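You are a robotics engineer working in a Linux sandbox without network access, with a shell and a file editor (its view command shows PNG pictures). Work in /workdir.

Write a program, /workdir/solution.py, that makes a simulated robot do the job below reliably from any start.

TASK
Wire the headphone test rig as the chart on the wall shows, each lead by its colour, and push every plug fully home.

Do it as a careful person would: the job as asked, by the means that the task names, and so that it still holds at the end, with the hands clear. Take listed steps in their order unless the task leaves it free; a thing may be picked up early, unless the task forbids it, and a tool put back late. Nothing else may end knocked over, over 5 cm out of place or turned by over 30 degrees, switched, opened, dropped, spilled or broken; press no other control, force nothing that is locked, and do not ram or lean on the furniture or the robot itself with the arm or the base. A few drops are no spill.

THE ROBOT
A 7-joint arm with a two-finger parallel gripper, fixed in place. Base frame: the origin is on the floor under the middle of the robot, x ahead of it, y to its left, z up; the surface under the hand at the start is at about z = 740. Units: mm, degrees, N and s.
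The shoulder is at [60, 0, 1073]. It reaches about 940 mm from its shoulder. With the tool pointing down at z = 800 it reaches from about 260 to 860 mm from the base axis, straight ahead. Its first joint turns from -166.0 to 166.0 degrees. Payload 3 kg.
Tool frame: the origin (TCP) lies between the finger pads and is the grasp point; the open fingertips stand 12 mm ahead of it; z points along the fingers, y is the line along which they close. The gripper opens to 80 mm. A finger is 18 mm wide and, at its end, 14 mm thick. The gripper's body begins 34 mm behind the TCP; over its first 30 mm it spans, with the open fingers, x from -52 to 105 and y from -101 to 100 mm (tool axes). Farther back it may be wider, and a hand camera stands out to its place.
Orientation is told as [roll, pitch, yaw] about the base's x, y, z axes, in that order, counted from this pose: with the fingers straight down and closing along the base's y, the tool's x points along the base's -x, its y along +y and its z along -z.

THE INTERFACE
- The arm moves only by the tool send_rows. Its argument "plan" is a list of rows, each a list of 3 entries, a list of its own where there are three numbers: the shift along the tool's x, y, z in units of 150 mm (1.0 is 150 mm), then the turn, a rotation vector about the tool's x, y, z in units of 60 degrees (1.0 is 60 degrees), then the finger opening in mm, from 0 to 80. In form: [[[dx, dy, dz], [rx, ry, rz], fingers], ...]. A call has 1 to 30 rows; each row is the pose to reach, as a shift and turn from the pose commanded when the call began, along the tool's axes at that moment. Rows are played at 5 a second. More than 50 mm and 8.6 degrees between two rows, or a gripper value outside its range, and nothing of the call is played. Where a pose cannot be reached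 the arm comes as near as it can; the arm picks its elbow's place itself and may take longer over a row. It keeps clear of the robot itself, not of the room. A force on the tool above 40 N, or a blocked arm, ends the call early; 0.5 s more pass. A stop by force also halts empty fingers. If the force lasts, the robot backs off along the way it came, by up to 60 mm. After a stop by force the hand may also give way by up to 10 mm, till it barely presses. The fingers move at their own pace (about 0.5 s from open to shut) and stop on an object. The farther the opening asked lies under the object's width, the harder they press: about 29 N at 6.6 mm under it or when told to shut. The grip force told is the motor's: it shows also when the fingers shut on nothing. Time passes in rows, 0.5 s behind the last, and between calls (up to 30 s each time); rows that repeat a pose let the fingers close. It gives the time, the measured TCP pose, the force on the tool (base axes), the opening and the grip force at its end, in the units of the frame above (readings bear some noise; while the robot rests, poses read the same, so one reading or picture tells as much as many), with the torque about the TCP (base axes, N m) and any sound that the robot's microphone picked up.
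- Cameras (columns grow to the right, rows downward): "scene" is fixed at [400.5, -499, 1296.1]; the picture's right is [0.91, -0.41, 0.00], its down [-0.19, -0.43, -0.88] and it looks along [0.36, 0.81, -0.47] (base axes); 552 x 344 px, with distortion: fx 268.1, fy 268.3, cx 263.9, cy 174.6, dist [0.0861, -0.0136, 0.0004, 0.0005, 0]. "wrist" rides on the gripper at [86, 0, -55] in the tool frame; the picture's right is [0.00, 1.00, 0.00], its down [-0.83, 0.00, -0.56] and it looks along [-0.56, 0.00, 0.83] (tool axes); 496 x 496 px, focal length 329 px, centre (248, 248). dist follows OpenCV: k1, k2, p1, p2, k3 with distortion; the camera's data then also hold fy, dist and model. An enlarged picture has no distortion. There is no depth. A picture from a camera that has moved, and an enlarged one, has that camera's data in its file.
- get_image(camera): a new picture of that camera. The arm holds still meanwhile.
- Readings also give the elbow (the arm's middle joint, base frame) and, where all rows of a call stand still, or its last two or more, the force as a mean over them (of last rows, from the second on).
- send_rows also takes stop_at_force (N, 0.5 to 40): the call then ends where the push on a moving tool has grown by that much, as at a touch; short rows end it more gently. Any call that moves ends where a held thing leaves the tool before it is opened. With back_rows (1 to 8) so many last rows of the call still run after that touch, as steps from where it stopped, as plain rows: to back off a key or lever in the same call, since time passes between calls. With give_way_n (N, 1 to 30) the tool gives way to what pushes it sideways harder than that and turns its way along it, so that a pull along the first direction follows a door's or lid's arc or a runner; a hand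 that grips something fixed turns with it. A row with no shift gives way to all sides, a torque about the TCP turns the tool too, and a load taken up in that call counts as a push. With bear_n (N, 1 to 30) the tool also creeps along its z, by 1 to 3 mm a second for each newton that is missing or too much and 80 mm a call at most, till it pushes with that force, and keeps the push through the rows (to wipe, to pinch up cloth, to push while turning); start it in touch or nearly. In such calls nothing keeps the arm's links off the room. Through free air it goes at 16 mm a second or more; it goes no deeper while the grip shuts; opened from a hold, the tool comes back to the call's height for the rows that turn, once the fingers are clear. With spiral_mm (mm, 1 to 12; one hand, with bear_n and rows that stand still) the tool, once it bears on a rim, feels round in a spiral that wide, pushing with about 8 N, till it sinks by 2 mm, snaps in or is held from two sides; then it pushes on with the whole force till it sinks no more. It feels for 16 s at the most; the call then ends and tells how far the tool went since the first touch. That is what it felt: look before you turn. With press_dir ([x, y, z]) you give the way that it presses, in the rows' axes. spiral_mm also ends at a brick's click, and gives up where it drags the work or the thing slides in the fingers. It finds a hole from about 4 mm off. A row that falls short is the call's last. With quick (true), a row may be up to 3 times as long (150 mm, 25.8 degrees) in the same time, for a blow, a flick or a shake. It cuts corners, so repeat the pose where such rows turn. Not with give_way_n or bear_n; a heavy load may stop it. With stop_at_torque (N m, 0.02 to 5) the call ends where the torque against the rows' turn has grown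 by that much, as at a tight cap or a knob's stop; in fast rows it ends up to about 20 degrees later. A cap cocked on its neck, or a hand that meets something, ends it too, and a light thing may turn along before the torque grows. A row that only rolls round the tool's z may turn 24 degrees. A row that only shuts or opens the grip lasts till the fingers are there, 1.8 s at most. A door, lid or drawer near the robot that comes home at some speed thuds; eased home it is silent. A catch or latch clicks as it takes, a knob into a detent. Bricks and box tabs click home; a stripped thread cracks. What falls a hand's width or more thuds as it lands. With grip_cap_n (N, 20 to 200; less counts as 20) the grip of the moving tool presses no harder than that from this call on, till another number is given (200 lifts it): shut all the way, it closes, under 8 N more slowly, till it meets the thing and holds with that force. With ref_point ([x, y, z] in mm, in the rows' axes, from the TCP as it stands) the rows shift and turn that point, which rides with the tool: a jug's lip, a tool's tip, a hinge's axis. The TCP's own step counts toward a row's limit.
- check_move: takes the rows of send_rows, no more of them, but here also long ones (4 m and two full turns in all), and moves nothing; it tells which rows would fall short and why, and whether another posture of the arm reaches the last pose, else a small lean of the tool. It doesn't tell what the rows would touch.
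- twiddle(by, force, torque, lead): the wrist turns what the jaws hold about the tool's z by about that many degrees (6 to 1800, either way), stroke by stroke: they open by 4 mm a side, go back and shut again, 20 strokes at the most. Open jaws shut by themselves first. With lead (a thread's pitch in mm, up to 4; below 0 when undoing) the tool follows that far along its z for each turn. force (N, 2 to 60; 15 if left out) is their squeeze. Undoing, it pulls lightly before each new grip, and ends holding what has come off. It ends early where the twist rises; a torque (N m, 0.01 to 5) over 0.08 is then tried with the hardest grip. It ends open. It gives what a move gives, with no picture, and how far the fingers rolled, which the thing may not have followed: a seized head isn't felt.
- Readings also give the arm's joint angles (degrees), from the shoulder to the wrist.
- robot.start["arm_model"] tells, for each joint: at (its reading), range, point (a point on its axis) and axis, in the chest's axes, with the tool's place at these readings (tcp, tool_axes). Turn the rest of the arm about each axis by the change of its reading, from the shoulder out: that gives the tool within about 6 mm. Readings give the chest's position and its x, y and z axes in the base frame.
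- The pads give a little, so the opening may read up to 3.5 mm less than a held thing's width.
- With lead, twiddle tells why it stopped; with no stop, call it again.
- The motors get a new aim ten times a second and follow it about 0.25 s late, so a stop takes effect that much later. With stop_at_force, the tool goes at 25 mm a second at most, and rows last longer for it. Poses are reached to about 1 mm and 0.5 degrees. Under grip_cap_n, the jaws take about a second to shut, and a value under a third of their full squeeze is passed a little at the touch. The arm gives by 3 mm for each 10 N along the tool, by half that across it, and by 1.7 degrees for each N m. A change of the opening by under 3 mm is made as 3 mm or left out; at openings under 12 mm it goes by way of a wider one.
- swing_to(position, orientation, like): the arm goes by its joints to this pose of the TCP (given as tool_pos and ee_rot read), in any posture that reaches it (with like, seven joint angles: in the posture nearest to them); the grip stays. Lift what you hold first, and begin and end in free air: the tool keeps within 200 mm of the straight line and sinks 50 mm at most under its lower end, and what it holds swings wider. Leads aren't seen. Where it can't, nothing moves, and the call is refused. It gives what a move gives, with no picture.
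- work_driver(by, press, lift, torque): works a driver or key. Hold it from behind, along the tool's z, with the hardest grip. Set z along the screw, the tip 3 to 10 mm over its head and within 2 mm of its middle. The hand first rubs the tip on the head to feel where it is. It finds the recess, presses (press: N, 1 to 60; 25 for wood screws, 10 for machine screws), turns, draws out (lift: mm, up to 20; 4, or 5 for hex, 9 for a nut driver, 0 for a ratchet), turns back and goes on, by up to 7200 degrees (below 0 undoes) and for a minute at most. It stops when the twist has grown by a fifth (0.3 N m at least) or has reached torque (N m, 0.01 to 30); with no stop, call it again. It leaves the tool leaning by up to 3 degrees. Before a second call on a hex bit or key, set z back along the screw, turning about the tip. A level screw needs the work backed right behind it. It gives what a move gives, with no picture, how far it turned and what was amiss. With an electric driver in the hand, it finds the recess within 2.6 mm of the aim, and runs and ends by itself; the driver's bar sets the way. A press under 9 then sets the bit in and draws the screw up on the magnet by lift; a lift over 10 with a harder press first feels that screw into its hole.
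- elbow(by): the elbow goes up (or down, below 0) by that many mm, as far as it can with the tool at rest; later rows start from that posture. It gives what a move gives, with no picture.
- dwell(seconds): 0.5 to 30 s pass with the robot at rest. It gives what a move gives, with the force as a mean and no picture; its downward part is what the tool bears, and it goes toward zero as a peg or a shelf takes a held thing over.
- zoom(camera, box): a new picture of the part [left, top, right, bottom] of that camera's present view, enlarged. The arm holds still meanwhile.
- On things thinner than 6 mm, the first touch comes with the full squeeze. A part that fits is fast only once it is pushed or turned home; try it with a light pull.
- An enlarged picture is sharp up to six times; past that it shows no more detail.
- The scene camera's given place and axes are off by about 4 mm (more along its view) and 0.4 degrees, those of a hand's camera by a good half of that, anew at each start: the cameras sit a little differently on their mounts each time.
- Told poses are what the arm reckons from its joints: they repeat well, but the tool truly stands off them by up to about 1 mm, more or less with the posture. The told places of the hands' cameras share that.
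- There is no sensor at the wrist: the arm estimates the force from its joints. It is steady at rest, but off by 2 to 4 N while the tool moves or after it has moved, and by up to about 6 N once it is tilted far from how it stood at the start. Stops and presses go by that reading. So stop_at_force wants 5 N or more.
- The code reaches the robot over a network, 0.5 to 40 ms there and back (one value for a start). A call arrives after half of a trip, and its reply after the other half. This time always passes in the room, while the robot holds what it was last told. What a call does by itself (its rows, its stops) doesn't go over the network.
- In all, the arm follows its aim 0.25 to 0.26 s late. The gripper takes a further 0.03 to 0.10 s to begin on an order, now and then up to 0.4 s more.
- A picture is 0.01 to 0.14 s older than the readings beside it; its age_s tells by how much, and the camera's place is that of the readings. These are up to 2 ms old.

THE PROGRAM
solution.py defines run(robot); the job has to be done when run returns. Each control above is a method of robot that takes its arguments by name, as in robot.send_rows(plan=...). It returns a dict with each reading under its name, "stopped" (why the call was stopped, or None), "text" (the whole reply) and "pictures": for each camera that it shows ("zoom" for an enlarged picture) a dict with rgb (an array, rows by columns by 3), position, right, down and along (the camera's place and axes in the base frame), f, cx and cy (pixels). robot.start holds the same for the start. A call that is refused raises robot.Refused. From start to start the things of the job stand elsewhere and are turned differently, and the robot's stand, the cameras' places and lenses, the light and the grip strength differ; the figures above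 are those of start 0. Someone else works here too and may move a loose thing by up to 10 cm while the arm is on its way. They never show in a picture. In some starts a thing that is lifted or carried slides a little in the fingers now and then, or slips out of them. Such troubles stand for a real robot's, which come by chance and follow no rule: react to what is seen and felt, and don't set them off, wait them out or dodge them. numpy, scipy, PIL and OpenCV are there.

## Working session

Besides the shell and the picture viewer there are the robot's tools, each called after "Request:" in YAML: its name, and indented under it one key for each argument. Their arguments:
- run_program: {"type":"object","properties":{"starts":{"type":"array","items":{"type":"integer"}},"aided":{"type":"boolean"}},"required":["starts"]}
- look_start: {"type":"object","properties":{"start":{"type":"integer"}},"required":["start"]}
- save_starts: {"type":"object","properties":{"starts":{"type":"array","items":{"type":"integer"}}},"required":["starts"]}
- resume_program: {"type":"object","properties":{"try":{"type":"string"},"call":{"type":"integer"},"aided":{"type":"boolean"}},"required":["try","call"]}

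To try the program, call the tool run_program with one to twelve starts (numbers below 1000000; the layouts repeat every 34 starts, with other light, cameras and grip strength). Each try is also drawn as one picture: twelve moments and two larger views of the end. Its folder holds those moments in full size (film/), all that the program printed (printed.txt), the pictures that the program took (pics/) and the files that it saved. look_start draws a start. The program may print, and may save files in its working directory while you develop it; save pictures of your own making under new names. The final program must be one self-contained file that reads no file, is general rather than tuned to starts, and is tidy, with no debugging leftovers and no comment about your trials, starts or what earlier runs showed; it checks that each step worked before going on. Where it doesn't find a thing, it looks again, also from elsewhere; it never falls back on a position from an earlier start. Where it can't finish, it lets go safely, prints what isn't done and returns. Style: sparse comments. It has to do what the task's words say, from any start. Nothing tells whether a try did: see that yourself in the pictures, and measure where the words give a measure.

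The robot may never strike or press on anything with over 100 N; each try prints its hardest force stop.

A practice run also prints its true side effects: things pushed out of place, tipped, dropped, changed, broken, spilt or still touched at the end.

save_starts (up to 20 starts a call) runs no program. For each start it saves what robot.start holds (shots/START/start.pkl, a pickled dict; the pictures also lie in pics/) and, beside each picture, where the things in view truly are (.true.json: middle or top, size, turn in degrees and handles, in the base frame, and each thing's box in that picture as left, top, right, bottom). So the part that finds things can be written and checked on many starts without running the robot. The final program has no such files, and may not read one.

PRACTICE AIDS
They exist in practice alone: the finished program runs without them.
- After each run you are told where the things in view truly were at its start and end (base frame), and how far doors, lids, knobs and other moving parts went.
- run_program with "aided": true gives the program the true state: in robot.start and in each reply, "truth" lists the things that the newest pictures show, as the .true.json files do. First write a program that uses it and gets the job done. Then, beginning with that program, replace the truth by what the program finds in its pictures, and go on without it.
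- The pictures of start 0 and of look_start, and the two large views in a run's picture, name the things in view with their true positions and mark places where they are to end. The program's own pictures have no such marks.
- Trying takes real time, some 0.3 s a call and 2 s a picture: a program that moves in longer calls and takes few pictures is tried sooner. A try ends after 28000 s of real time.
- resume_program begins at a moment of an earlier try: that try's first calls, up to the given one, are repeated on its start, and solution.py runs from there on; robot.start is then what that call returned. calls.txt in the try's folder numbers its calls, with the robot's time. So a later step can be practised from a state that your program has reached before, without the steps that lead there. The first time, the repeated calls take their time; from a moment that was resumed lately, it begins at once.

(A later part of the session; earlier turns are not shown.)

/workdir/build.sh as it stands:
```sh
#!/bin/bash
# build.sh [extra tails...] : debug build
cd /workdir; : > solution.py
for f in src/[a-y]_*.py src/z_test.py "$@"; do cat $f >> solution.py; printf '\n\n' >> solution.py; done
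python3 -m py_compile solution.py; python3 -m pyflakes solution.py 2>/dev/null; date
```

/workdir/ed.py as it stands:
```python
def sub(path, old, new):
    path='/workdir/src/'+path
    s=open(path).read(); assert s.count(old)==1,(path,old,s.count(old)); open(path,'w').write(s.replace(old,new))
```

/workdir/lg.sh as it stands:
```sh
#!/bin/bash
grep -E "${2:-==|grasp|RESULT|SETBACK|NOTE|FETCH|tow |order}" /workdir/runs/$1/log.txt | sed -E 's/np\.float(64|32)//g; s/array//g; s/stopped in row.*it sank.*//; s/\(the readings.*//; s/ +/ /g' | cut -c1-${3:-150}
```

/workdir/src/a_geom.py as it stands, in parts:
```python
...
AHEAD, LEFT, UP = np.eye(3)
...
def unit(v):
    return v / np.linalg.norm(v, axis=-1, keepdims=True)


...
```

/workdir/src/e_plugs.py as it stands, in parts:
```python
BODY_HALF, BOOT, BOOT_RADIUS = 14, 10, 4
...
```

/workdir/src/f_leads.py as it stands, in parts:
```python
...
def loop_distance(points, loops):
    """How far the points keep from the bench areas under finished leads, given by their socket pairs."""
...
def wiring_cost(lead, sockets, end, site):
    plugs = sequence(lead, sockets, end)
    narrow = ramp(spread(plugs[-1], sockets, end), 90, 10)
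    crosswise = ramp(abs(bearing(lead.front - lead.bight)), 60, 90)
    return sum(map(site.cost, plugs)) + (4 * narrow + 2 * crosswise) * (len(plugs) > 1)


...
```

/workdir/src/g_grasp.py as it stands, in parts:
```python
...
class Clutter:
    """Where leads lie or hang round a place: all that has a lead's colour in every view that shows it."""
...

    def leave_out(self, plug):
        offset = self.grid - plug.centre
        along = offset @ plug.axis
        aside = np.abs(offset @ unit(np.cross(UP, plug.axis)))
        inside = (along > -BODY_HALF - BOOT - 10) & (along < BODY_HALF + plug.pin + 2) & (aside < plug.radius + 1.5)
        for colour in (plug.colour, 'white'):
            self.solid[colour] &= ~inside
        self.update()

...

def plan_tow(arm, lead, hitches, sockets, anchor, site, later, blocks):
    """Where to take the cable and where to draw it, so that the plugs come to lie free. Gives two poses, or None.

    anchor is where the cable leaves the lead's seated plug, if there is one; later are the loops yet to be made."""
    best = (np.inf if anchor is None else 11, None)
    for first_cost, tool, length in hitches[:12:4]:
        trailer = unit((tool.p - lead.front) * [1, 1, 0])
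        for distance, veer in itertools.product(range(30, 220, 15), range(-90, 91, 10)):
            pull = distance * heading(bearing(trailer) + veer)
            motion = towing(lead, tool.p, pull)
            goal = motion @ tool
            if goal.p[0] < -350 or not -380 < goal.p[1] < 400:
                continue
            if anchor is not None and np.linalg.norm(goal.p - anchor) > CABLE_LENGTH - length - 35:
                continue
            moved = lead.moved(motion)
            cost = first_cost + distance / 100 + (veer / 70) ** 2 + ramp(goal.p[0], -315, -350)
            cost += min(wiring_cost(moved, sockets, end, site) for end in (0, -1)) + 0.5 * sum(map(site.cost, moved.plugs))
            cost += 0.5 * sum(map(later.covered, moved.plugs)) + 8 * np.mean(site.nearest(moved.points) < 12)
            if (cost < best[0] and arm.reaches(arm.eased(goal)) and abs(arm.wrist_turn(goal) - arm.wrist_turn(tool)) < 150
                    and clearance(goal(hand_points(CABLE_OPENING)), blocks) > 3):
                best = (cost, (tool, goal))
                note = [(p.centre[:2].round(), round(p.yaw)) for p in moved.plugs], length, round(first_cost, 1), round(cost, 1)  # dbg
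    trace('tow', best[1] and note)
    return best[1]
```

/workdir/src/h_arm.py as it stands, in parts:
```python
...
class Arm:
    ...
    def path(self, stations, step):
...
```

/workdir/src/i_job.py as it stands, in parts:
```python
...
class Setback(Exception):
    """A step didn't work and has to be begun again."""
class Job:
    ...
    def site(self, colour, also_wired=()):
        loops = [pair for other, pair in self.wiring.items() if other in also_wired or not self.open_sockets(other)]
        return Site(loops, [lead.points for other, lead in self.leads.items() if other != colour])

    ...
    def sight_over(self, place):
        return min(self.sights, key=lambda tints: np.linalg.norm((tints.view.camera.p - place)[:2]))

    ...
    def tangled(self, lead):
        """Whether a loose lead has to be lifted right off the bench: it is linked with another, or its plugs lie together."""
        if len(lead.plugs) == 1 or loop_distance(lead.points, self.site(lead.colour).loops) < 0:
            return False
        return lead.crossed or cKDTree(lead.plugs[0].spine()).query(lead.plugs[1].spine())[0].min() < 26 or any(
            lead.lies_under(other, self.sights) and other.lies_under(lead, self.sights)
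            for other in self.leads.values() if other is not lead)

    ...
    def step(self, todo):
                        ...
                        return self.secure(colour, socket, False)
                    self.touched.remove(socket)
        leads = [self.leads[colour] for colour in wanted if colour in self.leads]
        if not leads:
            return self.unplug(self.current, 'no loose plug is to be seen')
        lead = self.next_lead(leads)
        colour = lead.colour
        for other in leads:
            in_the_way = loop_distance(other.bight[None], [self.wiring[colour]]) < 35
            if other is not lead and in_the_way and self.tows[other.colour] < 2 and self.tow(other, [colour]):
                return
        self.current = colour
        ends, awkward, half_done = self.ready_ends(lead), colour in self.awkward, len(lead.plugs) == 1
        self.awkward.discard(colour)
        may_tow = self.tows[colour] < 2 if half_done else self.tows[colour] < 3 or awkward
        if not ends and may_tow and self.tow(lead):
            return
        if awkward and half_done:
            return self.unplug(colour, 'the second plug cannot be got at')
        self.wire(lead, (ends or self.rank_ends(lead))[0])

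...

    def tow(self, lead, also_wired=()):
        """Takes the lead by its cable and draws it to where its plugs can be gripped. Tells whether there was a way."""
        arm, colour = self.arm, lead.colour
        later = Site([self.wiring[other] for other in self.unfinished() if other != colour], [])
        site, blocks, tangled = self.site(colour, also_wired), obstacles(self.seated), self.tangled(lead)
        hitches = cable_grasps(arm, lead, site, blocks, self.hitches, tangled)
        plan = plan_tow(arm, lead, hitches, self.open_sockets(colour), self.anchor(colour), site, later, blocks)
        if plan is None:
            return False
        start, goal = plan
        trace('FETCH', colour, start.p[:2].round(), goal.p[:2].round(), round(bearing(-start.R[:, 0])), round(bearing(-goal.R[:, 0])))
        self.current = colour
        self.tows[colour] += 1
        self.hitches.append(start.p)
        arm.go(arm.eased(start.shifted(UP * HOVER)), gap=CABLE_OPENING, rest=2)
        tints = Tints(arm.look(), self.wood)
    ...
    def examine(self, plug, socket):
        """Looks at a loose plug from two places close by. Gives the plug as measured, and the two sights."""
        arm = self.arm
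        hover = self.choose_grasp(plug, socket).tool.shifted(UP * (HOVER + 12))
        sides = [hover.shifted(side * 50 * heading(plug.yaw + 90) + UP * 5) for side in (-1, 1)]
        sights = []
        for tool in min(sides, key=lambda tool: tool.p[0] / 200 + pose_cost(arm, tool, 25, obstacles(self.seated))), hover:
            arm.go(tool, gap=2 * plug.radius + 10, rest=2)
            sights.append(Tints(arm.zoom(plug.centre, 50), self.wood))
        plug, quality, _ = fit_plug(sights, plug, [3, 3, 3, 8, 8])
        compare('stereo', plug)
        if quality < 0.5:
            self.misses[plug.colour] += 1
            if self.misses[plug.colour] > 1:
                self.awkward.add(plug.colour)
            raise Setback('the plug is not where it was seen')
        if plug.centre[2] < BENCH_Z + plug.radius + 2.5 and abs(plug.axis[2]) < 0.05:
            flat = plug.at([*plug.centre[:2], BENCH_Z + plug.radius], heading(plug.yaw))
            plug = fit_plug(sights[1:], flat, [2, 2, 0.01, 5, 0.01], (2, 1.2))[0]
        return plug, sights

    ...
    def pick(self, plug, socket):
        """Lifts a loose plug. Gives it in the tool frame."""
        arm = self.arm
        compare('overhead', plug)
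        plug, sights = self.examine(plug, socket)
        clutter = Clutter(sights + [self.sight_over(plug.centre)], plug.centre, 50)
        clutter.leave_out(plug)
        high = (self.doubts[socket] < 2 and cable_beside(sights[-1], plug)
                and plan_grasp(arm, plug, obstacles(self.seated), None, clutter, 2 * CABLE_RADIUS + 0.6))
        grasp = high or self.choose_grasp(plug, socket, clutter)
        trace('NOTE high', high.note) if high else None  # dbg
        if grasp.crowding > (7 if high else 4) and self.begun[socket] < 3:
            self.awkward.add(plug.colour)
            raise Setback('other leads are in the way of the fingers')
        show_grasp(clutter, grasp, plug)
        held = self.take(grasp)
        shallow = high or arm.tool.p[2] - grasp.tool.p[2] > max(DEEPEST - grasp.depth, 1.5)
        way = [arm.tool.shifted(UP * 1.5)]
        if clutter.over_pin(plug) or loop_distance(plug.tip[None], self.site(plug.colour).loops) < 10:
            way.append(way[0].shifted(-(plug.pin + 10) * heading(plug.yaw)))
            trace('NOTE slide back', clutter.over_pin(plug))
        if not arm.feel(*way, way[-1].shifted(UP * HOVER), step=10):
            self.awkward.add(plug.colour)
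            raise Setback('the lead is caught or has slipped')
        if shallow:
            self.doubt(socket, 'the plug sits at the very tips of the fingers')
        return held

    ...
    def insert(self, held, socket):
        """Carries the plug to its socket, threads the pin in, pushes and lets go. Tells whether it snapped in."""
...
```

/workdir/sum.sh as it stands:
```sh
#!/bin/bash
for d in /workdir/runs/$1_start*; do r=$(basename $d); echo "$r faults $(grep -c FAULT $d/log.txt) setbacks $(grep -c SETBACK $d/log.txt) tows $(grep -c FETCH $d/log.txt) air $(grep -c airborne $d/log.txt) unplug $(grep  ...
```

View /workdir/view/m.png

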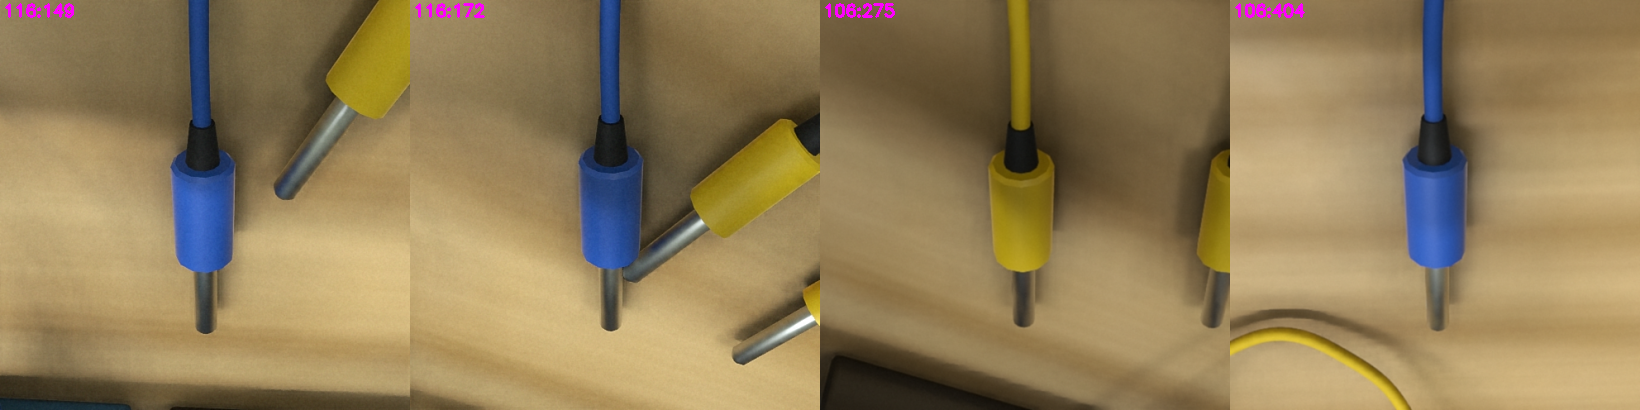

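```bash
cd /workdir && cat > /tmp/e.py <<'E'
import sys; sys.path.insert(0,'/workdir')
from ed import sub
sub('g_grasp.py', """    def leave_out(self, plug):
        offset = self.grid - plug.centre
        along = offset @ plug.axis
        aside = np.abs(offset @ unit(np.cross(UP, plug.axis)))
""", """    def seen_from(self, plug):
        offset = self.grid - plug.centre
        return offset @ plug.axis, np.abs(offset @ unit(np.cross(UP, plug.axis)))

    def add(self, plug):
        \"\"\"Marks another plug with its bare pin; it stands higher than a cable and counts for more.\"\"\"
        along, aside = self.seen_from(plug)
        inside = (along > -BODY_HALF) & (along < BODY_HALF + plug.pin) & (aside < plug.radius / np.where(along < BODY_HALF, 1, 2))
        self.plan[inside.any(-1)] = 3

    def leave_out(self, plug):
        along, aside = self.seen_from(plug)
""")
sub('i_job.py', """        plug, sights = self.examine(plug, socket)
        clutter = Clutter(sights + [self.sight_over(plug.centre)], plug.centre, 50)
        clutter.leave_out(plug)
""", """        others = [other for lead in self.leads.values() for other in lead.plugs if other not in (plug, lead.hidden)]
        plug, sights = self.examine(plug, socket)
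        clutter = Clutter(sights + [self.sight_over(plug.centre)], plug.centre, 50)
        clutter.leave_out(plug)
        for other in others:
            clutter.add(other)
""")
sub('i_job.py', """            self.awkward.add(plug.colour)
            raise Setback('the lead is caught or has slipped')
""", """            if 'force' in arm.reading['stopped']:
                self.awkward.add(plug.colour)
            raise Setback('the lead is caught or has slipped')
""")
sub('i_job.py', """            in_the_way = loop_distance(other.bight[None], [self.wiring[colour]]) < 35
""", """            in_the_way = loop_distance(other.points if self.tangled(other) else other.bight[None], [self.wiring[colour]]) < 35
""")
sub('i_job.py', """        if not ends and may_tow and self.tow(lead):
            return
""", """        if not ends and may_tow and self.tow(lead, limit=11 if half_done else np.inf):
            return
        if ends and not half_done and not self.tows[colour]:
            cost = wiring_cost(lead, self.wiring[colour], ends[0], self.site(colour))
            if cost > 3.5 and self.tow(lead, limit=cost + 1):
                return
""")
sub('i_job.py', "def tow(self, lead, also_wired=()):", "def tow(self, lead, also_wired=(), limit=np.inf):")
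sub('i_job.py', "site, later, blocks)\n", "site, later, blocks, limit)\n")
sub('g_grasp.py', "site, later, blocks):", "site, later, blocks, limit):")
sub('g_grasp.py', "best = (np.inf if anchor is None else 11, None)", "best = (limit, None)")
E
python3 /tmp/e.py; ./build.sh
```

```text
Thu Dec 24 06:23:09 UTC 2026
```

Request:
run_program:
  starts: [110,106,122,115,116,108,111,119,121,125]
  aided: true

```text
start 110: the program ran to its end; ended at 692 s after 405 calls; force stops 0; side effects: none; picture: runs/023_start110/film.png
truly, at the start (base frame, mm): white lead middle [484.0, 324.0, 743.0]; white plug middle [530.0, 415.0, 746.0], turned -42.0 degrees; white plug middle [569.0, 380.0, 746.0], turned -42.0 degrees; red lead middle [214.0, 487.0, 743.0]; red plug middle [277.0, 567.0, 746.0], turned -53.0 degrees; red plug middle [308.0, 525.0, 746.0], turned -53.0 degrees; blue lead middle [540.0, 218.0, 745.0]; blue plug middle [586.0, 320.0, 747.0], turned -35.0 degrees; blue plug middle [623.0, 283.0, 747.0], turned -39.0 degrees; yellow lead middle [391.0, 285.0, 744.0]; yellow plug middle [443.0, 381.0, 747.0], turned -42.0 degrees; yellow plug middle [481.0, 346.0, 747.0], turned -42.0 degrees; green lead middle [695.0, 116.0, 743.0]; green plug middle [783.0, 167.0, 746.0], turned -75.0 degrees; green plug middle [797.0, 117.0, 746.0], turned -75.0 degrees; orange lead middle [604.0, 189.0, 743.0]
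truly, at the end (base frame, mm): white lead middle [397.0, 478.0, 769.0]; white plug middle [426.0, 583.0, 785.0], turned -45.0 degrees; white plug middle [505.0, 503.0, 785.0], turned -45.0 degrees; red lead middle [429.0, 447.0, 766.0]; red plug middle [455.0, 553.0, 785.0], turned -45.0 degrees; red plug middle [535.0, 474.0, 785.0], turned -45.0 degrees; blue lead middle [539.0, 337.0, 766.0]; blue plug middle [570.0, 450.0, 785.0], turned -45.0 degrees; blue plug middle [649.0, 371.0, 785.0], turned -45.0 degrees; yellow lead middle [568.0, 308.0, 765.0]; yellow plug middle [600.0, 420.0, 785.0], turned -45.0 degrees; yellow plug middle [679.0, 341.0, 785.0], turned -45.0 degrees; green lead middle [676.0, 199.0, 768.0]; green plug middle [703.0, 305.0, 785.0], turned -45.0 degrees; green plug middle [782.0, 226.0, 785.0], turned -45.0 degrees; orange lead middle [706.0, 169.0, 769.0]
seated 12

start 106: the program ran to its end; ended at 806 s after 437 calls; force stops 0; side effects: none; picture: runs/023_start106/film.png
truly, at the start (base frame, mm): white lead middle [422.0, 334.0, 743.0]; white plug middle [499.0, 399.0, 746.0], turned -65.0 degrees; white plug middle [522.0, 352.0, 746.0], turned -65.0 degrees; red lead middle [321.0, 317.0, 743.0]; red plug middle [356.0, 412.0, 746.0], turned -34.0 degrees; red plug middle [398.0, 383.0, 746.0], turned -37.0 degrees; blue lead middle [610.0, 184.0, 744.0]; blue plug middle [698.0, 249.0, 747.0], turned -67.0 degrees; blue plug middle [716.0, 201.0, 747.0], turned -65.0 degrees; yellow lead middle [564.0, 200.0, 744.0]; yellow plug middle [565.0, 309.0, 747.0], turned -15.0 degrees; yellow plug middle [616.0, 297.0, 747.0], turned -15.0 degrees; green lead middle [783.0, -83.0, 743.0]; green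 plug middle [819.0, 12.0, 746.0], turned -36.0 degrees; green plug middle [861.0, -18.0, 746.0], turned -36.0 degrees; orange lead middle [641.0, 53.0, 743.0]
truly, at the end (base frame, mm): white lead middle [470.0, 406.0, 766.0]; white plug middle [496.0, 512.0, 785.0], turned -45.0 degrees; white plug middle [576.0, 433.0, 785.0], turned -45.0 degrees; red lead middle [499.0, 376.0, 768.0]; red plug middle [526.0, 482.0, 785.0], turned -45.0 degrees; red plug middle [605.0, 403.0, 785.0], turned -45.0 degrees; blue lead middle [600.0, 297.0, 767.0]; blue plug middle [720.0, 300.0, 785.0], turned 135.0 degrees; blue plug middle [641.0, 379.0, 785.0], turned 135.0 degrees; yellow lead middle [642.0, 279.0, 773.0]; yellow plug middle [749.0, 270.0, 785.0], turned 135.0 degrees; yellow plug middle [670.0, 349.0, 785.0], turned 135.0 degrees; green lead middle [747.0, 128.0, 767.0]; green plug middle [774.0, 235.0, 785.0], turned -45.0 degrees; green plug middle [853.0, 155.0, 785.0], turned -45.0 degrees; orange lead middle [778.0, 99.0, 766.0]
seated 12

start 122: the program ran to its end; ended at 1599 s after 886 calls; force stops 0; side effects: none; picture: runs/023_start122/film.png
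truly, at the start (base frame, mm): white lead middle [360.0, 302.0, 745.0]; white plug middle [412.0, 396.0, 746.0], turned -44.0 degrees; white plug middle [437.0, 354.0, 746.0], turned -36.0 degrees; red lead middle [294.0, 434.0, 743.0]; blue lead middle [522.0, 106.0, 743.0]; blue plug middle [562.0, 207.0, 747.0], turned -36.0 degrees; blue plug middle [605.0, 176.0, 747.0], turned -36.0 degrees; yellow lead middle [428.0, 270.0, 744.0]; yellow plug middle [515.0, 336.0, 747.0], turned -63.0 degrees; yellow plug middle [536.0, 288.0, 747.0], turned -67.0 degrees; green lead middle [729.0, -79.0, 743.0]; green plug middle [760.0, 18.0, 746.0], turned -33.0 degrees; green plug middle [803.0, -10.0, 746.0], turned -33.0 degrees; orange lead middle [694.0, -1.0, 743.0]; orange plug middle [710.0, 99.0, 746.0], turned -24.0 degrees; orange plug middle [757.0, 78.0, 746.0], turned -24.0 degrees
truly, at the end (base frame, mm): white lead middle [254.0, 258.0, 689.0]; red lead middle [428.0, 376.0, 768.0]; red plug middle [455.0, 482.0, 785.0], turned -45.0 degrees; red plug middle [535.0, 403.0, 785.0], turned -45.0 degrees; blue lead middle [538.0, 268.0, 765.0]; blue plug middle [570.0, 379.0, 785.0], turned -45.0 degrees; blue plug middle [649.0, 300.0, 785.0], turned -45.0 degrees; yellow lead middle [570.0, 235.0, 768.0]; yellow plug middle [600.0, 349.0, 785.0], turned -45.0 degrees; yellow plug middle [679.0, 270.0, 785.0], turned -45.0 degrees; green lead middle [676.0, 129.0, 768.0]; green plug middle [703.0, 235.0, 785.0], turned -45.0 degrees; green plug middle [782.0, 156.0, 785.0], turned -45.0 degrees; orange lead middle [706.0, 99.0, 766.0]; orange plug middle [733.0, 205.0, 785.0], turned -45.0 degrees; orange plug middle [812.0, 126.0, 785.0], turned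 -45.0 degrees
Not done: the white lead is not fully plugged in (no loose plug is to be seen).
seated 10

start 115: the program ran to its end; ended at 610 s after 368 calls; force stops 0; side effects: none; picture: runs/023_start115/film.png
truly, at the start (base frame, mm): white lead middle [295.0, 318.0, 744.0]; white plug middle [349.0, 402.0, 746.0], turned -47.0 degrees; white plug middle [382.0, 370.0, 746.0], turned -49.0 degrees; red lead middle [199.0, 456.0, 743.0]; red plug middle [259.0, 538.0, 746.0], turned -51.0 degrees; red plug middle [291.0, 497.0, 746.0], turned -51.0 degrees; blue lead middle [503.0, 220.0, 743.0]; blue plug middle [580.0, 296.0, 747.0], turned -59.0 degrees; blue plug middle [607.0, 252.0, 747.0], turned -59.0 degrees; yellow lead middle [340.0, 294.0, 743.0]; yellow plug middle [440.0, 339.0, 747.0], turned -80.0 degrees; yellow plug middle [448.0, 287.0, 747.0], turned -79.0 degrees; green lead middle [750.0, -2.0, 743.0]; green plug middle [800.0, 86.0, 746.0], turned -44.0 degrees; green plug middle [837.0, 50.0, 746.0], turned -44.0 degrees; orange lead middle [637.0, 76.0, 743.0]
truly, at the end (base frame, mm): white lead middle [363.0, 442.0, 766.0]; white plug middle [390.0, 547.0, 785.0], turned -45.0 degrees; white plug middle [469.0, 468.0, 785.0], turned -45.0 degrees; red lead middle [393.0, 412.0, 768.0]; red plug middle [420.0, 518.0, 785.0], turned -46.0 degrees; red plug middle [499.0, 438.0, 785.0], turned -45.0 degrees; blue lead middle [503.0, 303.0, 766.0]; blue plug middle [535.0, 414.0, 785.0], turned -45.0 degrees; blue plug middle [614.0, 335.0, 785.0], turned -45.0 degrees; yellow lead middle [533.0, 273.0, 765.0]; yellow plug middle [564.0, 385.0, 785.0], turned -45.0 degrees; yellow plug middle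 [643.0, 305.0, 785.0], turned -45.0 degrees; green lead middle [640.0, 164.0, 768.0]; green plug middle [668.0, 270.0, 785.0], turned -45.0 degrees; green plug middle [747.0, 191.0, 785.0], turned -45.0 degrees; orange lead middle [671.0, 134.0, 766.0]
seated 12

start 116: the program ran to its end; ended at 696 s after 407 calls; force stops 0; side effects: none; picture: runs/023_start116/film.png
truly, at the start (base frame, mm): white lead middle [239.0, 396.0, 743.0]; white plug middle [337.0, 424.0, 746.0], turned -59.0 degrees; red lead middle [183.0, 455.0, 743.0]; blue lead middle [369.0, 184.0, 743.0]; blue plug middle [465.0, 236.0, 747.0], turned -75.0 degrees; blue plug middle [478.0, 186.0, 747.0], turned -75.0 degrees; yellow lead middle [294.0, 278.0, 743.0]; yellow plug middle [377.0, 348.0, 747.0], turned -64.0 degrees; yellow plug middle [400.0, 302.0, 747.0], turned -64.0 degrees; green lead middle [491.0, -28.0, 743.0]; green plug middle [552.0, 53.0, 746.0], turned -52.0 degrees; green plug middle [584.0, 12.0, 746.0], turned -52.0 degrees; orange lead middle [570.0, 66.0, 743.0]; orange plug middle [592.0, 165.0, 746.0], turned -28.0 degrees; orange plug middle [638.0, 141.0, 746.0], turned -28.0 degrees
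truly, at the end (base frame, mm): white lead middle [292.0, 442.0, 768.0]; white plug middle [399.0, 468.0, 785.0], turned -45.0 degrees; red lead middle [322.0, 412.0, 770.0]; red plug middle [349.0, 518.0, 785.0], turned -45.0 degrees; red plug middle [428.0, 438.0, 785.0], turned -45.0 degrees; blue lead middle [432.0, 303.0, 766.0]; blue plug middle [464.0, 414.0, 785.0], turned -45.0 degrees; blue plug middle [543.0, 335.0, 785.0], turned -45.0 degrees; yellow lead middle [462.0, 272.0, 767.0]; yellow plug middle [494.0, 385.0, 785.0], turned -45.0 degrees; yellow plug middle [573.0, 305.0, 785.0], turned -45.0 degrees; green lead middle [570.0, 165.0, 766.0]; green plug middle [597.0, 270.0, 785.0], turned -45.0 degrees; green plug middle [676.0, 191.0, 785.0], turned -45.0 degrees; orange lead middle [599.0, 135.0, 769.0]; orange plug middle [626.0, 240.0, 785.0], turned -45.0 degrees
seated 12

start 108: the program ran to its end; ended at 770 s after 422 calls; force stops 0; side effects: none; picture: runs/023_start108/film.png
truly, at the start (base frame, mm): white lead middle [323.0, 310.0, 743.0]; white plug middle [356.0, 406.0, 746.0], turned -34.0 degrees; white plug middle [399.0, 377.0, 746.0], turned -34.0 degrees; red lead middle [213.0, 483.0, 743.0]; red plug middle [288.0, 550.0, 746.0], turned -63.0 degrees; red plug middle [312.0, 503.0, 746.0], turned -63.0 degrees; blue lead middle [453.0, 142.0, 744.0]; blue plug middle [523.0, 228.0, 747.0], turned -53.0 degrees; blue plug middle [550.0, 186.0, 747.0], turned -50.0 degrees; yellow lead middle [449.0, 239.0, 743.0]; yellow plug middle [483.0, 343.0, 747.0], turned -32.0 degrees; yellow plug middle [527.0, 315.0, 747.0], turned -32.0 degrees; green lead middle [636.0, -44.0, 743.0];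 green plug middle [673.0, 51.0, 746.0], turned -36.0 degrees; green plug middle [715.0, 20.0, 746.0], turned -36.0 degrees; orange lead middle [482.0, 90.0, 744.0]
truly, at the end (base frame, mm): white lead middle [363.0, 442.0, 766.0]; white plug middle [390.0, 547.0, 785.0], turned -45.0 degrees; white plug middle [469.0, 468.0, 785.0], turned -45.0 degrees; red lead middle [393.0, 413.0, 767.0]; red plug middle [420.0, 518.0, 785.0], turned -45.0 degrees; red plug middle [499.0, 438.0, 785.0], turned -45.0 degrees; blue lead middle [531.0, 321.0, 790.0]; blue plug middle [614.0, 335.0, 785.0], turned 135.0 degrees; blue plug middle [535.0, 414.0, 785.0], turned 132.0 degrees; yellow lead middle [533.0, 273.0, 764.0]; yellow plug middle [564.0, 385.0, 785.0], turned -45.0 degrees; yellow plug middle [643.0, 305.0, 785.0], turned -45.0 degrees; green lead middle [640.0, 165.0, 765.0]; green plug middle [668.0, 270.0, 785.0], turned -45.0 degrees; green plug middle [747.0, 191.0, 785.0], turned -44.0 degrees; orange lead middle [670.0, 137.0, 769.0]
seated 12

start 111: the program ran to its end; ended at 806 s after 445 calls; force stops 0; side effects: none; picture: runs/023_start111/film.png
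truly, at the start (base frame, mm): white lead middle [327.0, 216.0, 743.0]; white plug middle [326.0, 317.0, 746.0], turned -14.0 degrees; white plug middle [377.0, 304.0, 746.0], turned -15.0 degrees; red lead middle [327.0, 323.0, 743.0]; red plug middle [374.0, 412.0, 746.0], turned -42.0 degrees; red plug middle [412.0, 377.0, 746.0], turned -42.0 degrees; blue lead middle [460.0, 101.0, 743.0]; blue plug middle [515.0, 195.0, 747.0], turned -45.0 degrees; blue plug middle [552.0, 158.0, 747.0], turned -45.0 degrees; yellow lead middle [412.0, 208.0, 743.0]; yellow plug middle [473.0, 298.0, 747.0], turned -48.0 degrees; yellow plug middle [508.0, 260.0, 747.0], turned -48.0 degrees; green lead middle [596.0, -12.0, 744.0]; green plug middle [690.0, 32.0, 746.0], turned -75.0 degrees; green plug middle [694.0, -20.0, 746.0], turned -81.0 degrees; orange lead middle [579.0, 30.0, 744.0]
truly, at the end (base frame, mm): white lead middle [363.0, 371.0, 767.0]; white plug middle [470.0, 397.0, 785.0], turned -45.0 degrees; red lead middle [392.0, 342.0, 770.0]; red plug middle [420.0, 447.0, 785.0], turned -45.0 degrees; red plug middle [499.0, 368.0, 785.0], turned -45.0 degrees; blue lead middle [502.0, 233.0, 765.0]; blue plug middle [535.0, 344.0, 785.0], turned -45.0 degrees; blue plug middle [614.0, 264.0, 785.0], turned -45.0 degrees; yellow lead middle [532.0, 202.0, 767.0]; yellow plug middle [564.0, 314.0, 785.0], turned -45.0 degrees; yellow plug middle [643.0, 235.0, 785.0], turned -45.0 degrees; green lead middle [640.0, 94.0, 767.0]; green plug middle [668.0, 199.0, 785.0], turned -45.0 degrees; green plug middle [747.0, 120.0, 785.0], turned -45.0 degrees; orange lead middle [671.0, 63.0, 767.0]; orange plug middle [697.0, 170.0, 785.0], turned -45.0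 degrees
seated 12

start 119: the program ran to its end; ended at 713 s after 412 calls; force stops 0; side effects: none; picture: runs/023_start119/film.png
truly, at the start (base frame, mm): white lead middle [314.0, 222.0, 743.0]; white plug middle [368.0, 308.0, 746.0], turned -47.0 degrees; white plug middle [403.0, 270.0, 746.0], turned -47.0 degrees; red lead middle [277.0, 397.0, 743.0]; red plug middle [358.0, 457.0, 746.0], turned -69.0 degrees; red plug middle [377.0, 408.0, 746.0], turned -69.0 degrees; blue lead middle [569.0, 88.0, 746.0]; blue plug middle [632.0, 174.0, 747.0], turned -46.0 degrees; blue plug middle [668.0, 137.0, 747.0], turned -46.0 degrees; yellow lead middle [443.0, 128.0, 743.0]; yellow plug middle [466.0, 234.0, 747.0], turned -26.0 degrees; yellow plug middle [512.0, 212.0, 747.0], turned -26.0 degrees; green lead middle [630.0, -145.0, 743.0]; green plug middle [687.0, -61.0, 746.0], turned -49.0 degrees; green plug middle [721.0, -100.0, 746.0], turned -49.0 degrees; orange lead middle [518.0, 29.0, 743.0]
truly, at the end (base frame, mm): white lead middle [399.0, 336.0, 767.0]; white plug middle [426.0, 441.0, 785.0], turned -45.0 degrees; white plug middle [505.0, 362.0, 785.0], turned -45.0 degrees; red lead middle [429.0, 305.0, 769.0]; red plug middle [455.0, 411.0, 785.0], turned -44.0 degrees; red plug middle [535.0, 332.0, 785.0], turned -45.0 degrees; blue lead middle [534.0, 201.0, 768.0]; blue plug middle [570.0, 308.0, 785.0], turned -45.0 degrees; blue plug middle [649.0, 229.0, 785.0], turned -45.0 degrees; yellow lead middle [567.0, 167.0, 769.0]; yellow plug middle [600.0, 279.0, 785.0], turned -45.0 degrees; yellow plug middle [679.0, 199.0, 785.0], turned -45.0 degrees; green lead middle [675.0, 58.0, 769.0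]; green plug middle [703.0, 164.0, 785.0], turned -45.0 degrees; green plug middle [782.0, 85.0, 785.0], turned -44.0 degrees; orange lead middle [706.0, 28.0, 766.0]
seated 12

start 121: the program ran to its end; ended at 710 s after 418 calls; force stops 0; side effects: none; picture: runs/023_start121/film.png
truly, at the start (base frame, mm): white lead middle [383.0, 404.0, 743.0]; white plug middle [430.0, 494.0, 746.0], turned -42.0 degrees; white plug middle [469.0, 459.0, 746.0], turned -42.0 degrees; red lead middle [269.0, 578.0, 743.0]; red plug middle [281.0, 678.0, 746.0], turned -22.0 degrees; red plug middle [329.0, 659.0, 746.0], turned -22.0 degrees; blue lead middle [519.0, 194.0, 743.0]; blue plug middle [543.0, 299.0, 747.0], turned -23.0 degrees; blue plug middle [591.0, 278.0, 747.0], turned -23.0 degrees; yellow lead middle [417.0, 267.0, 743.0]; yellow plug middle [458.0, 368.0, 747.0], turned -36.0 degrees; yellow plug middle [500.0, 337.0, 747.0], turned -36.0 degrees; green lead middle [742.0, 76.0, 743.0]; green plug middle [784.0, 169.0, 746.0], turned -39.0 degrees; green plug middle [824.0, 136.0, 746.0], turned -39.0 degrees; orange lead middle [539.0, 86.0, 743.0]
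truly, at the end (base frame, mm): white lead middle [363.0, 514.0, 766.0]; white plug middle [390.0, 618.0, 785.0], turned -45.0 degrees; white plug middle [469.0, 539.0, 785.0], turned -45.0 degrees; red lead middle [393.0, 482.0, 768.0]; red plug middle [420.0, 588.0, 785.0], turned -45.0 degrees; red plug middle [499.0, 509.0, 785.0], turned -45.0 degrees; blue lead middle [498.0, 378.0, 767.0]; blue plug middle [535.0, 485.0, 785.0], turned -45.0 degrees; blue plug middle [614.0, 406.0, 785.0], turned -45.0 degrees; yellow lead middle [532.0, 344.0, 765.0]; yellow plug middle [564.0, 455.0, 785.0], turned -45.0 degrees; yellow plug middle [643.0, 376.0, 785.0], turned -45.0 degrees; green lead middle [640.0, 235.0, 767.0]; green plug middle [668.0, 341.0, 785.0], turned -45.0 degrees; green plug middle [747.0, 262.0, 785.0], turned -45.0 degrees; orange lead middle [671.0, 205.0, 766.0]
seated 12

start 125: the program ran to its end; ended at 727 s after 419 calls; force stops 0; side effects: none; picture: runs/023_start125/film.png
truly, at the start (base frame, mm): white lead middle [478.0, 316.0, 743.0]; white plug middle [517.0, 410.0, 746.0], turned -38.0 degrees; white plug middle [558.0, 378.0, 746.0], turned -38.0 degrees; red lead middle [353.0, 359.0, 743.0]; red plug middle [399.0, 449.0, 746.0], turned -42.0 degrees; red plug middle [438.0, 414.0, 746.0], turned -42.0 degrees; blue lead middle [667.0, 118.0, 743.0]; blue plug middle [729.0, 208.0, 747.0], turned -49.0 degrees; blue plug middle [763.0, 169.0, 747.0], turned -49.0 degrees; yellow lead middle [571.0, 179.0, 743.0]; yellow plug middle [589.0, 286.0, 747.0], turned -24.0 degrees; yellow plug middle [637.0, 265.0, 747.0], turned -24.0 degrees; green lead middle [657.0, -60.0, 743.0]; green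 plug middle [724.0, 16.0, 746.0], turned -55.0 degrees; green plug middle [753.0, -27.0, 746.0], turned -56.0 degrees; orange lead middle [726.0, 9.0, 743.0]
truly, at the end (base frame, mm): white lead middle [504.0, 372.0, 766.0]; white plug middle [532.0, 477.0, 785.0], turned -45.0 degrees; white plug middle [611.0, 397.0, 785.0], turned -45.0 degrees; red lead middle [535.0, 340.0, 771.0]; red plug middle [561.0, 447.0, 785.0], turned -45.0 degrees; red plug middle [641.0, 368.0, 785.0], turned -45.0 degrees; blue lead middle [645.0, 232.0, 765.0]; blue plug middle [676.0, 344.0, 785.0], turned -45.0 degrees; blue plug middle [755.0, 264.0, 785.0], turned -45.0 degrees; yellow lead middle [672.0, 204.0, 767.0]; yellow plug middle [706.0, 314.0, 785.0], turned -45.0 degrees; yellow plug middle [785.0, 235.0, 785.0], turned -45.0 degrees; green lead middle [782.0, 93.0, 767.0]; green plug middle [809.0, 199.0, 785.0], turned -45.0 degrees; green plug middle [888.0, 120.0, 785.0], turned -45.0 degrees; orange lead middle [812.0, 63.0, 769.0]
seated 12
```

```bash
cd /workdir && ./sum.sh 023 && ./lg.sh 023_start122 "==|SETBACK|NOTE|FETCH" && wc -l src/*.py
```

```text
023_start106 faults 0 setbacks 0 tows 6 air 4 unplug 0 snag 0 wiggle 0 left 0 thud 0 | 0.3 0.5 0.6 -0.2 -0.2 0.1 -0.5 0.1 -0.2 -0.3 0.2 0.2 
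023_start108 faults 0 setbacks 0 tows 6 air 4 unplug 0 snag 0 wiggle 0 left 0 thud 0 | -0.3 0.0 0.1 -0.1 0.3 -0.1 -0.7 0.2 -0.5 -0.3 0.1 0.0 
023_start110 faults 0 setbacks 1 tows 5 air 0 unplug 0 snag 0 wiggle 0 left 0 thud 0 | 0.2 0.1 -0.1 0.0 0.3 0.2 0.1 0.3 -0.1 -0.2 0.0 -0.1 
023_start111 faults 0 setbacks 1 tows 7 air 2 unplug 0 snag 0 wiggle 2 left 0 thud 0 | 0.5 0.2 0.3 -0.1 -0.3 0.3 -0.3 -0.1 -0.2 -0.6 -0.2 0.0 
023_start115 faults 0 setbacks 0 tows 3 air 0 unplug 0 snag 0 wiggle 0 left 0 thud 0 | -0.2 0.6 -0.1 0.0 0.0 0.3 -0.5 -0.3 -0.5 -0.2 0.0 -0.6 
023_start116 faults 0 setbacks 1 tows 5 air 0 unplug 0 snag 0 wiggle 0 left 0 thud 0 | 0.0 -0.2 0.4 -0.5 -0.5 0.3 -0.4 0.1 -0.1 -0.4 -0.4 -0.3 
023_start119 faults 0 setbacks 0 tows 5 air 1 unplug 0 snag 0 wiggle 0 left 0 thud 0 | -1.2 -1.6 -1.0 -0.8 -0.7 -0.7 -0.4 -0.5 -0.7 -0.5 -0.4 -0.9 
023_start121 faults 0 setbacks 0 tows 6 air 0 unplug 0 snag 0 wiggle 0 left 0 thud 0 | 0.1 -0.1 0.1 -0.3 -0.1 0.4 0.4 0.1 0.2 0.7 1.1 0.4 
023_start122 faults 0 setbacks 6 tows 13 air 2 unplug 13 snag 0 wiggle 0 left 0 thud 0 | -1.0 not -0.2 -0.4 -0.3 -0.3 -0.6 -0.5 -0.6 -0.6 -0.7 -0.5 
023_start125 faults 0 setbacks 1 tows 5 air 0 unplug 0 snag 0 wiggle 0 left 0 thud 0 | 1.1 0.3 0.7 0.7 0.2 0.1 -0.2 0.1 -0.3 -0.2 0.2 0.1 
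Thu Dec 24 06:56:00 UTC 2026
 22.6 #15 FETCH yellow [-235. 96.] [-341. -67.] -47 2
 32.5 #21 NOTE airborne
 80.4 #35 FETCH white [-283. 216.] [-312. 219.] 16 20
 90.8 #41 NOTE airborne
 159.6 #63 FETCH red [-215. 329.] [-285. 355.] 58 54
 222.9 #89 == red 3 [(([-148., 287.]), -10), (([-120., 326.]), 69)] [-1, 0] 0.0
 260.2 #111 == red 1 [(([-124., 307.]), 73)] [0] 0.0
 319.2 #145 == blue 4 [(([-141., -42.]), 10), (([-128., -94.]), -68)] [0, -1] 0.0
 356.7 #167 == blue 6 [(([-121., -85.]), -63)] [0] 0.0
 416.7 #201 == yellow 7 [(([-209., 0.]), 29), (([-228., 41.]), 110)] [-1] 1.7
 428.3 #209 NOTE slide back False
 456.6 #223 == yellow 5 [(([-238., 48.]), 109)] [0] 0.0
 510.1 #253 == orange 9 [(([-106., -222.]), 21), (([ -88., -270.]), -44)] [0, -1] 1.7
 545.2 #275 == orange 11 [(([ -75., -269.]), -35)] [0] 1.9
 589.8 #305 FETCH green [-270. -347.] [-324. -224.] 48 9
 621.3 #317 NOTE unwind [54.9, 10.5, -61.2, 136.6, 14.6, 39.1, -71.2] [22.3, 43.3, -14.3, 62.4, -4.8, 96.7, -34.6]
 639.0 #329 == green 8 [(([-186., -274.]), -22), (([-174., -296.]), -84)] [0] 0.9
 674.4 #351 == green 10 [(([-199., -300.]), -99)] [0] 0.3
 735.7 #389 FETCH white [-312. 210.] [-321. 166.] -9 -50
 786.6 #417 FETCH white [-313. 157.] [-292. 229.] -24 27
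 838.9 #445 == white 2 [(([-188., 254.]), 10), (([-262., 170.]), 173)] [] 9.1
 904.3 #487 SETBACK white no loose plug is to be seen
 904.3 #487 NOTE put down [-19. 161. 791.] [-234. 161. 757.]
 904.3 #488 NOTE ['heard: pop'] None
 964.5 #517 FETCH white [-313. 156.] [-276. 222.] 7 36
1014.2 #545 FETCH white [-287. 220.] [-323. 154.] 30 -23
1070.6 #575 FETCH white [-177. 118.] [-162. -31.] -19 -66
1075.4 #577 SETBACK white the cable is not where it was seen
1110.7 #599 == white 0 [(([-332., 153.]), 180), (([-223., 147.]), -106)] [0] 10.0
1119.1 #603 SETBACK white the plug is not where it was seen
1129.7 #607 NOTE unwind [99.7, -29.6, -60.7, 156.5, -27.5, 63.6, -159.6] [44.4, 19.3, -0.9, 98.7, -0.4, 88.1, -1.5]
1159.0 #627 == white 2 [(([-255., 140.]), -11), (([-262., 172.]), 172)] [] 11.0
1223.2 #669 SETBACK white no loose plug is to be seen
1223.2 #669 NOTE put down [-19. 161. 791.] [-234. 161. 757.]
1223.2 #670 NOTE ['heard: pop'] None
1276.3 #693 FETCH white [-184. 163.] [-124. 77.] 9 -29
1280.3 #695 SETBACK white the cable is not where it was seen
1322.6 #723 FETCH white [-313. 156.] [-309. 186.] 7 15
1374.3 #753 FETCH white [-314. 184.] [-282. 268.] 7 46
1425.1 #781 == white 2 [(([-225., 320.]), 34), (([-260., 134.]), -161)] [] 8.8
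1491.2 #823 SETBACK white no loose plug is to be seen
1491.2 #823 NOTE put down [-19. 161. 791.] [-234. 161. 757.]
1491.2 #824 NOTE ['heard: pop'] None
1551.2 #853 FETCH white [-314. 157.] [-265. 232.] 3 42
  152 src/a_geom.py
   35 src/b_rig.py
  140 src/c_calib.py
   32 src/d_chart.py
  185 src/e_plugs.py
  125 src/f_leads.py
  225 src/g_grasp.py
  187 src/h_arm.py
  530 src/i_job.py
   91 src/z_test.py
   36 src/zz_exp.py
   33 src/zz_fault.py
    7 src/zz_final.py
   25 src/zz_resume.py
 1803 total
```

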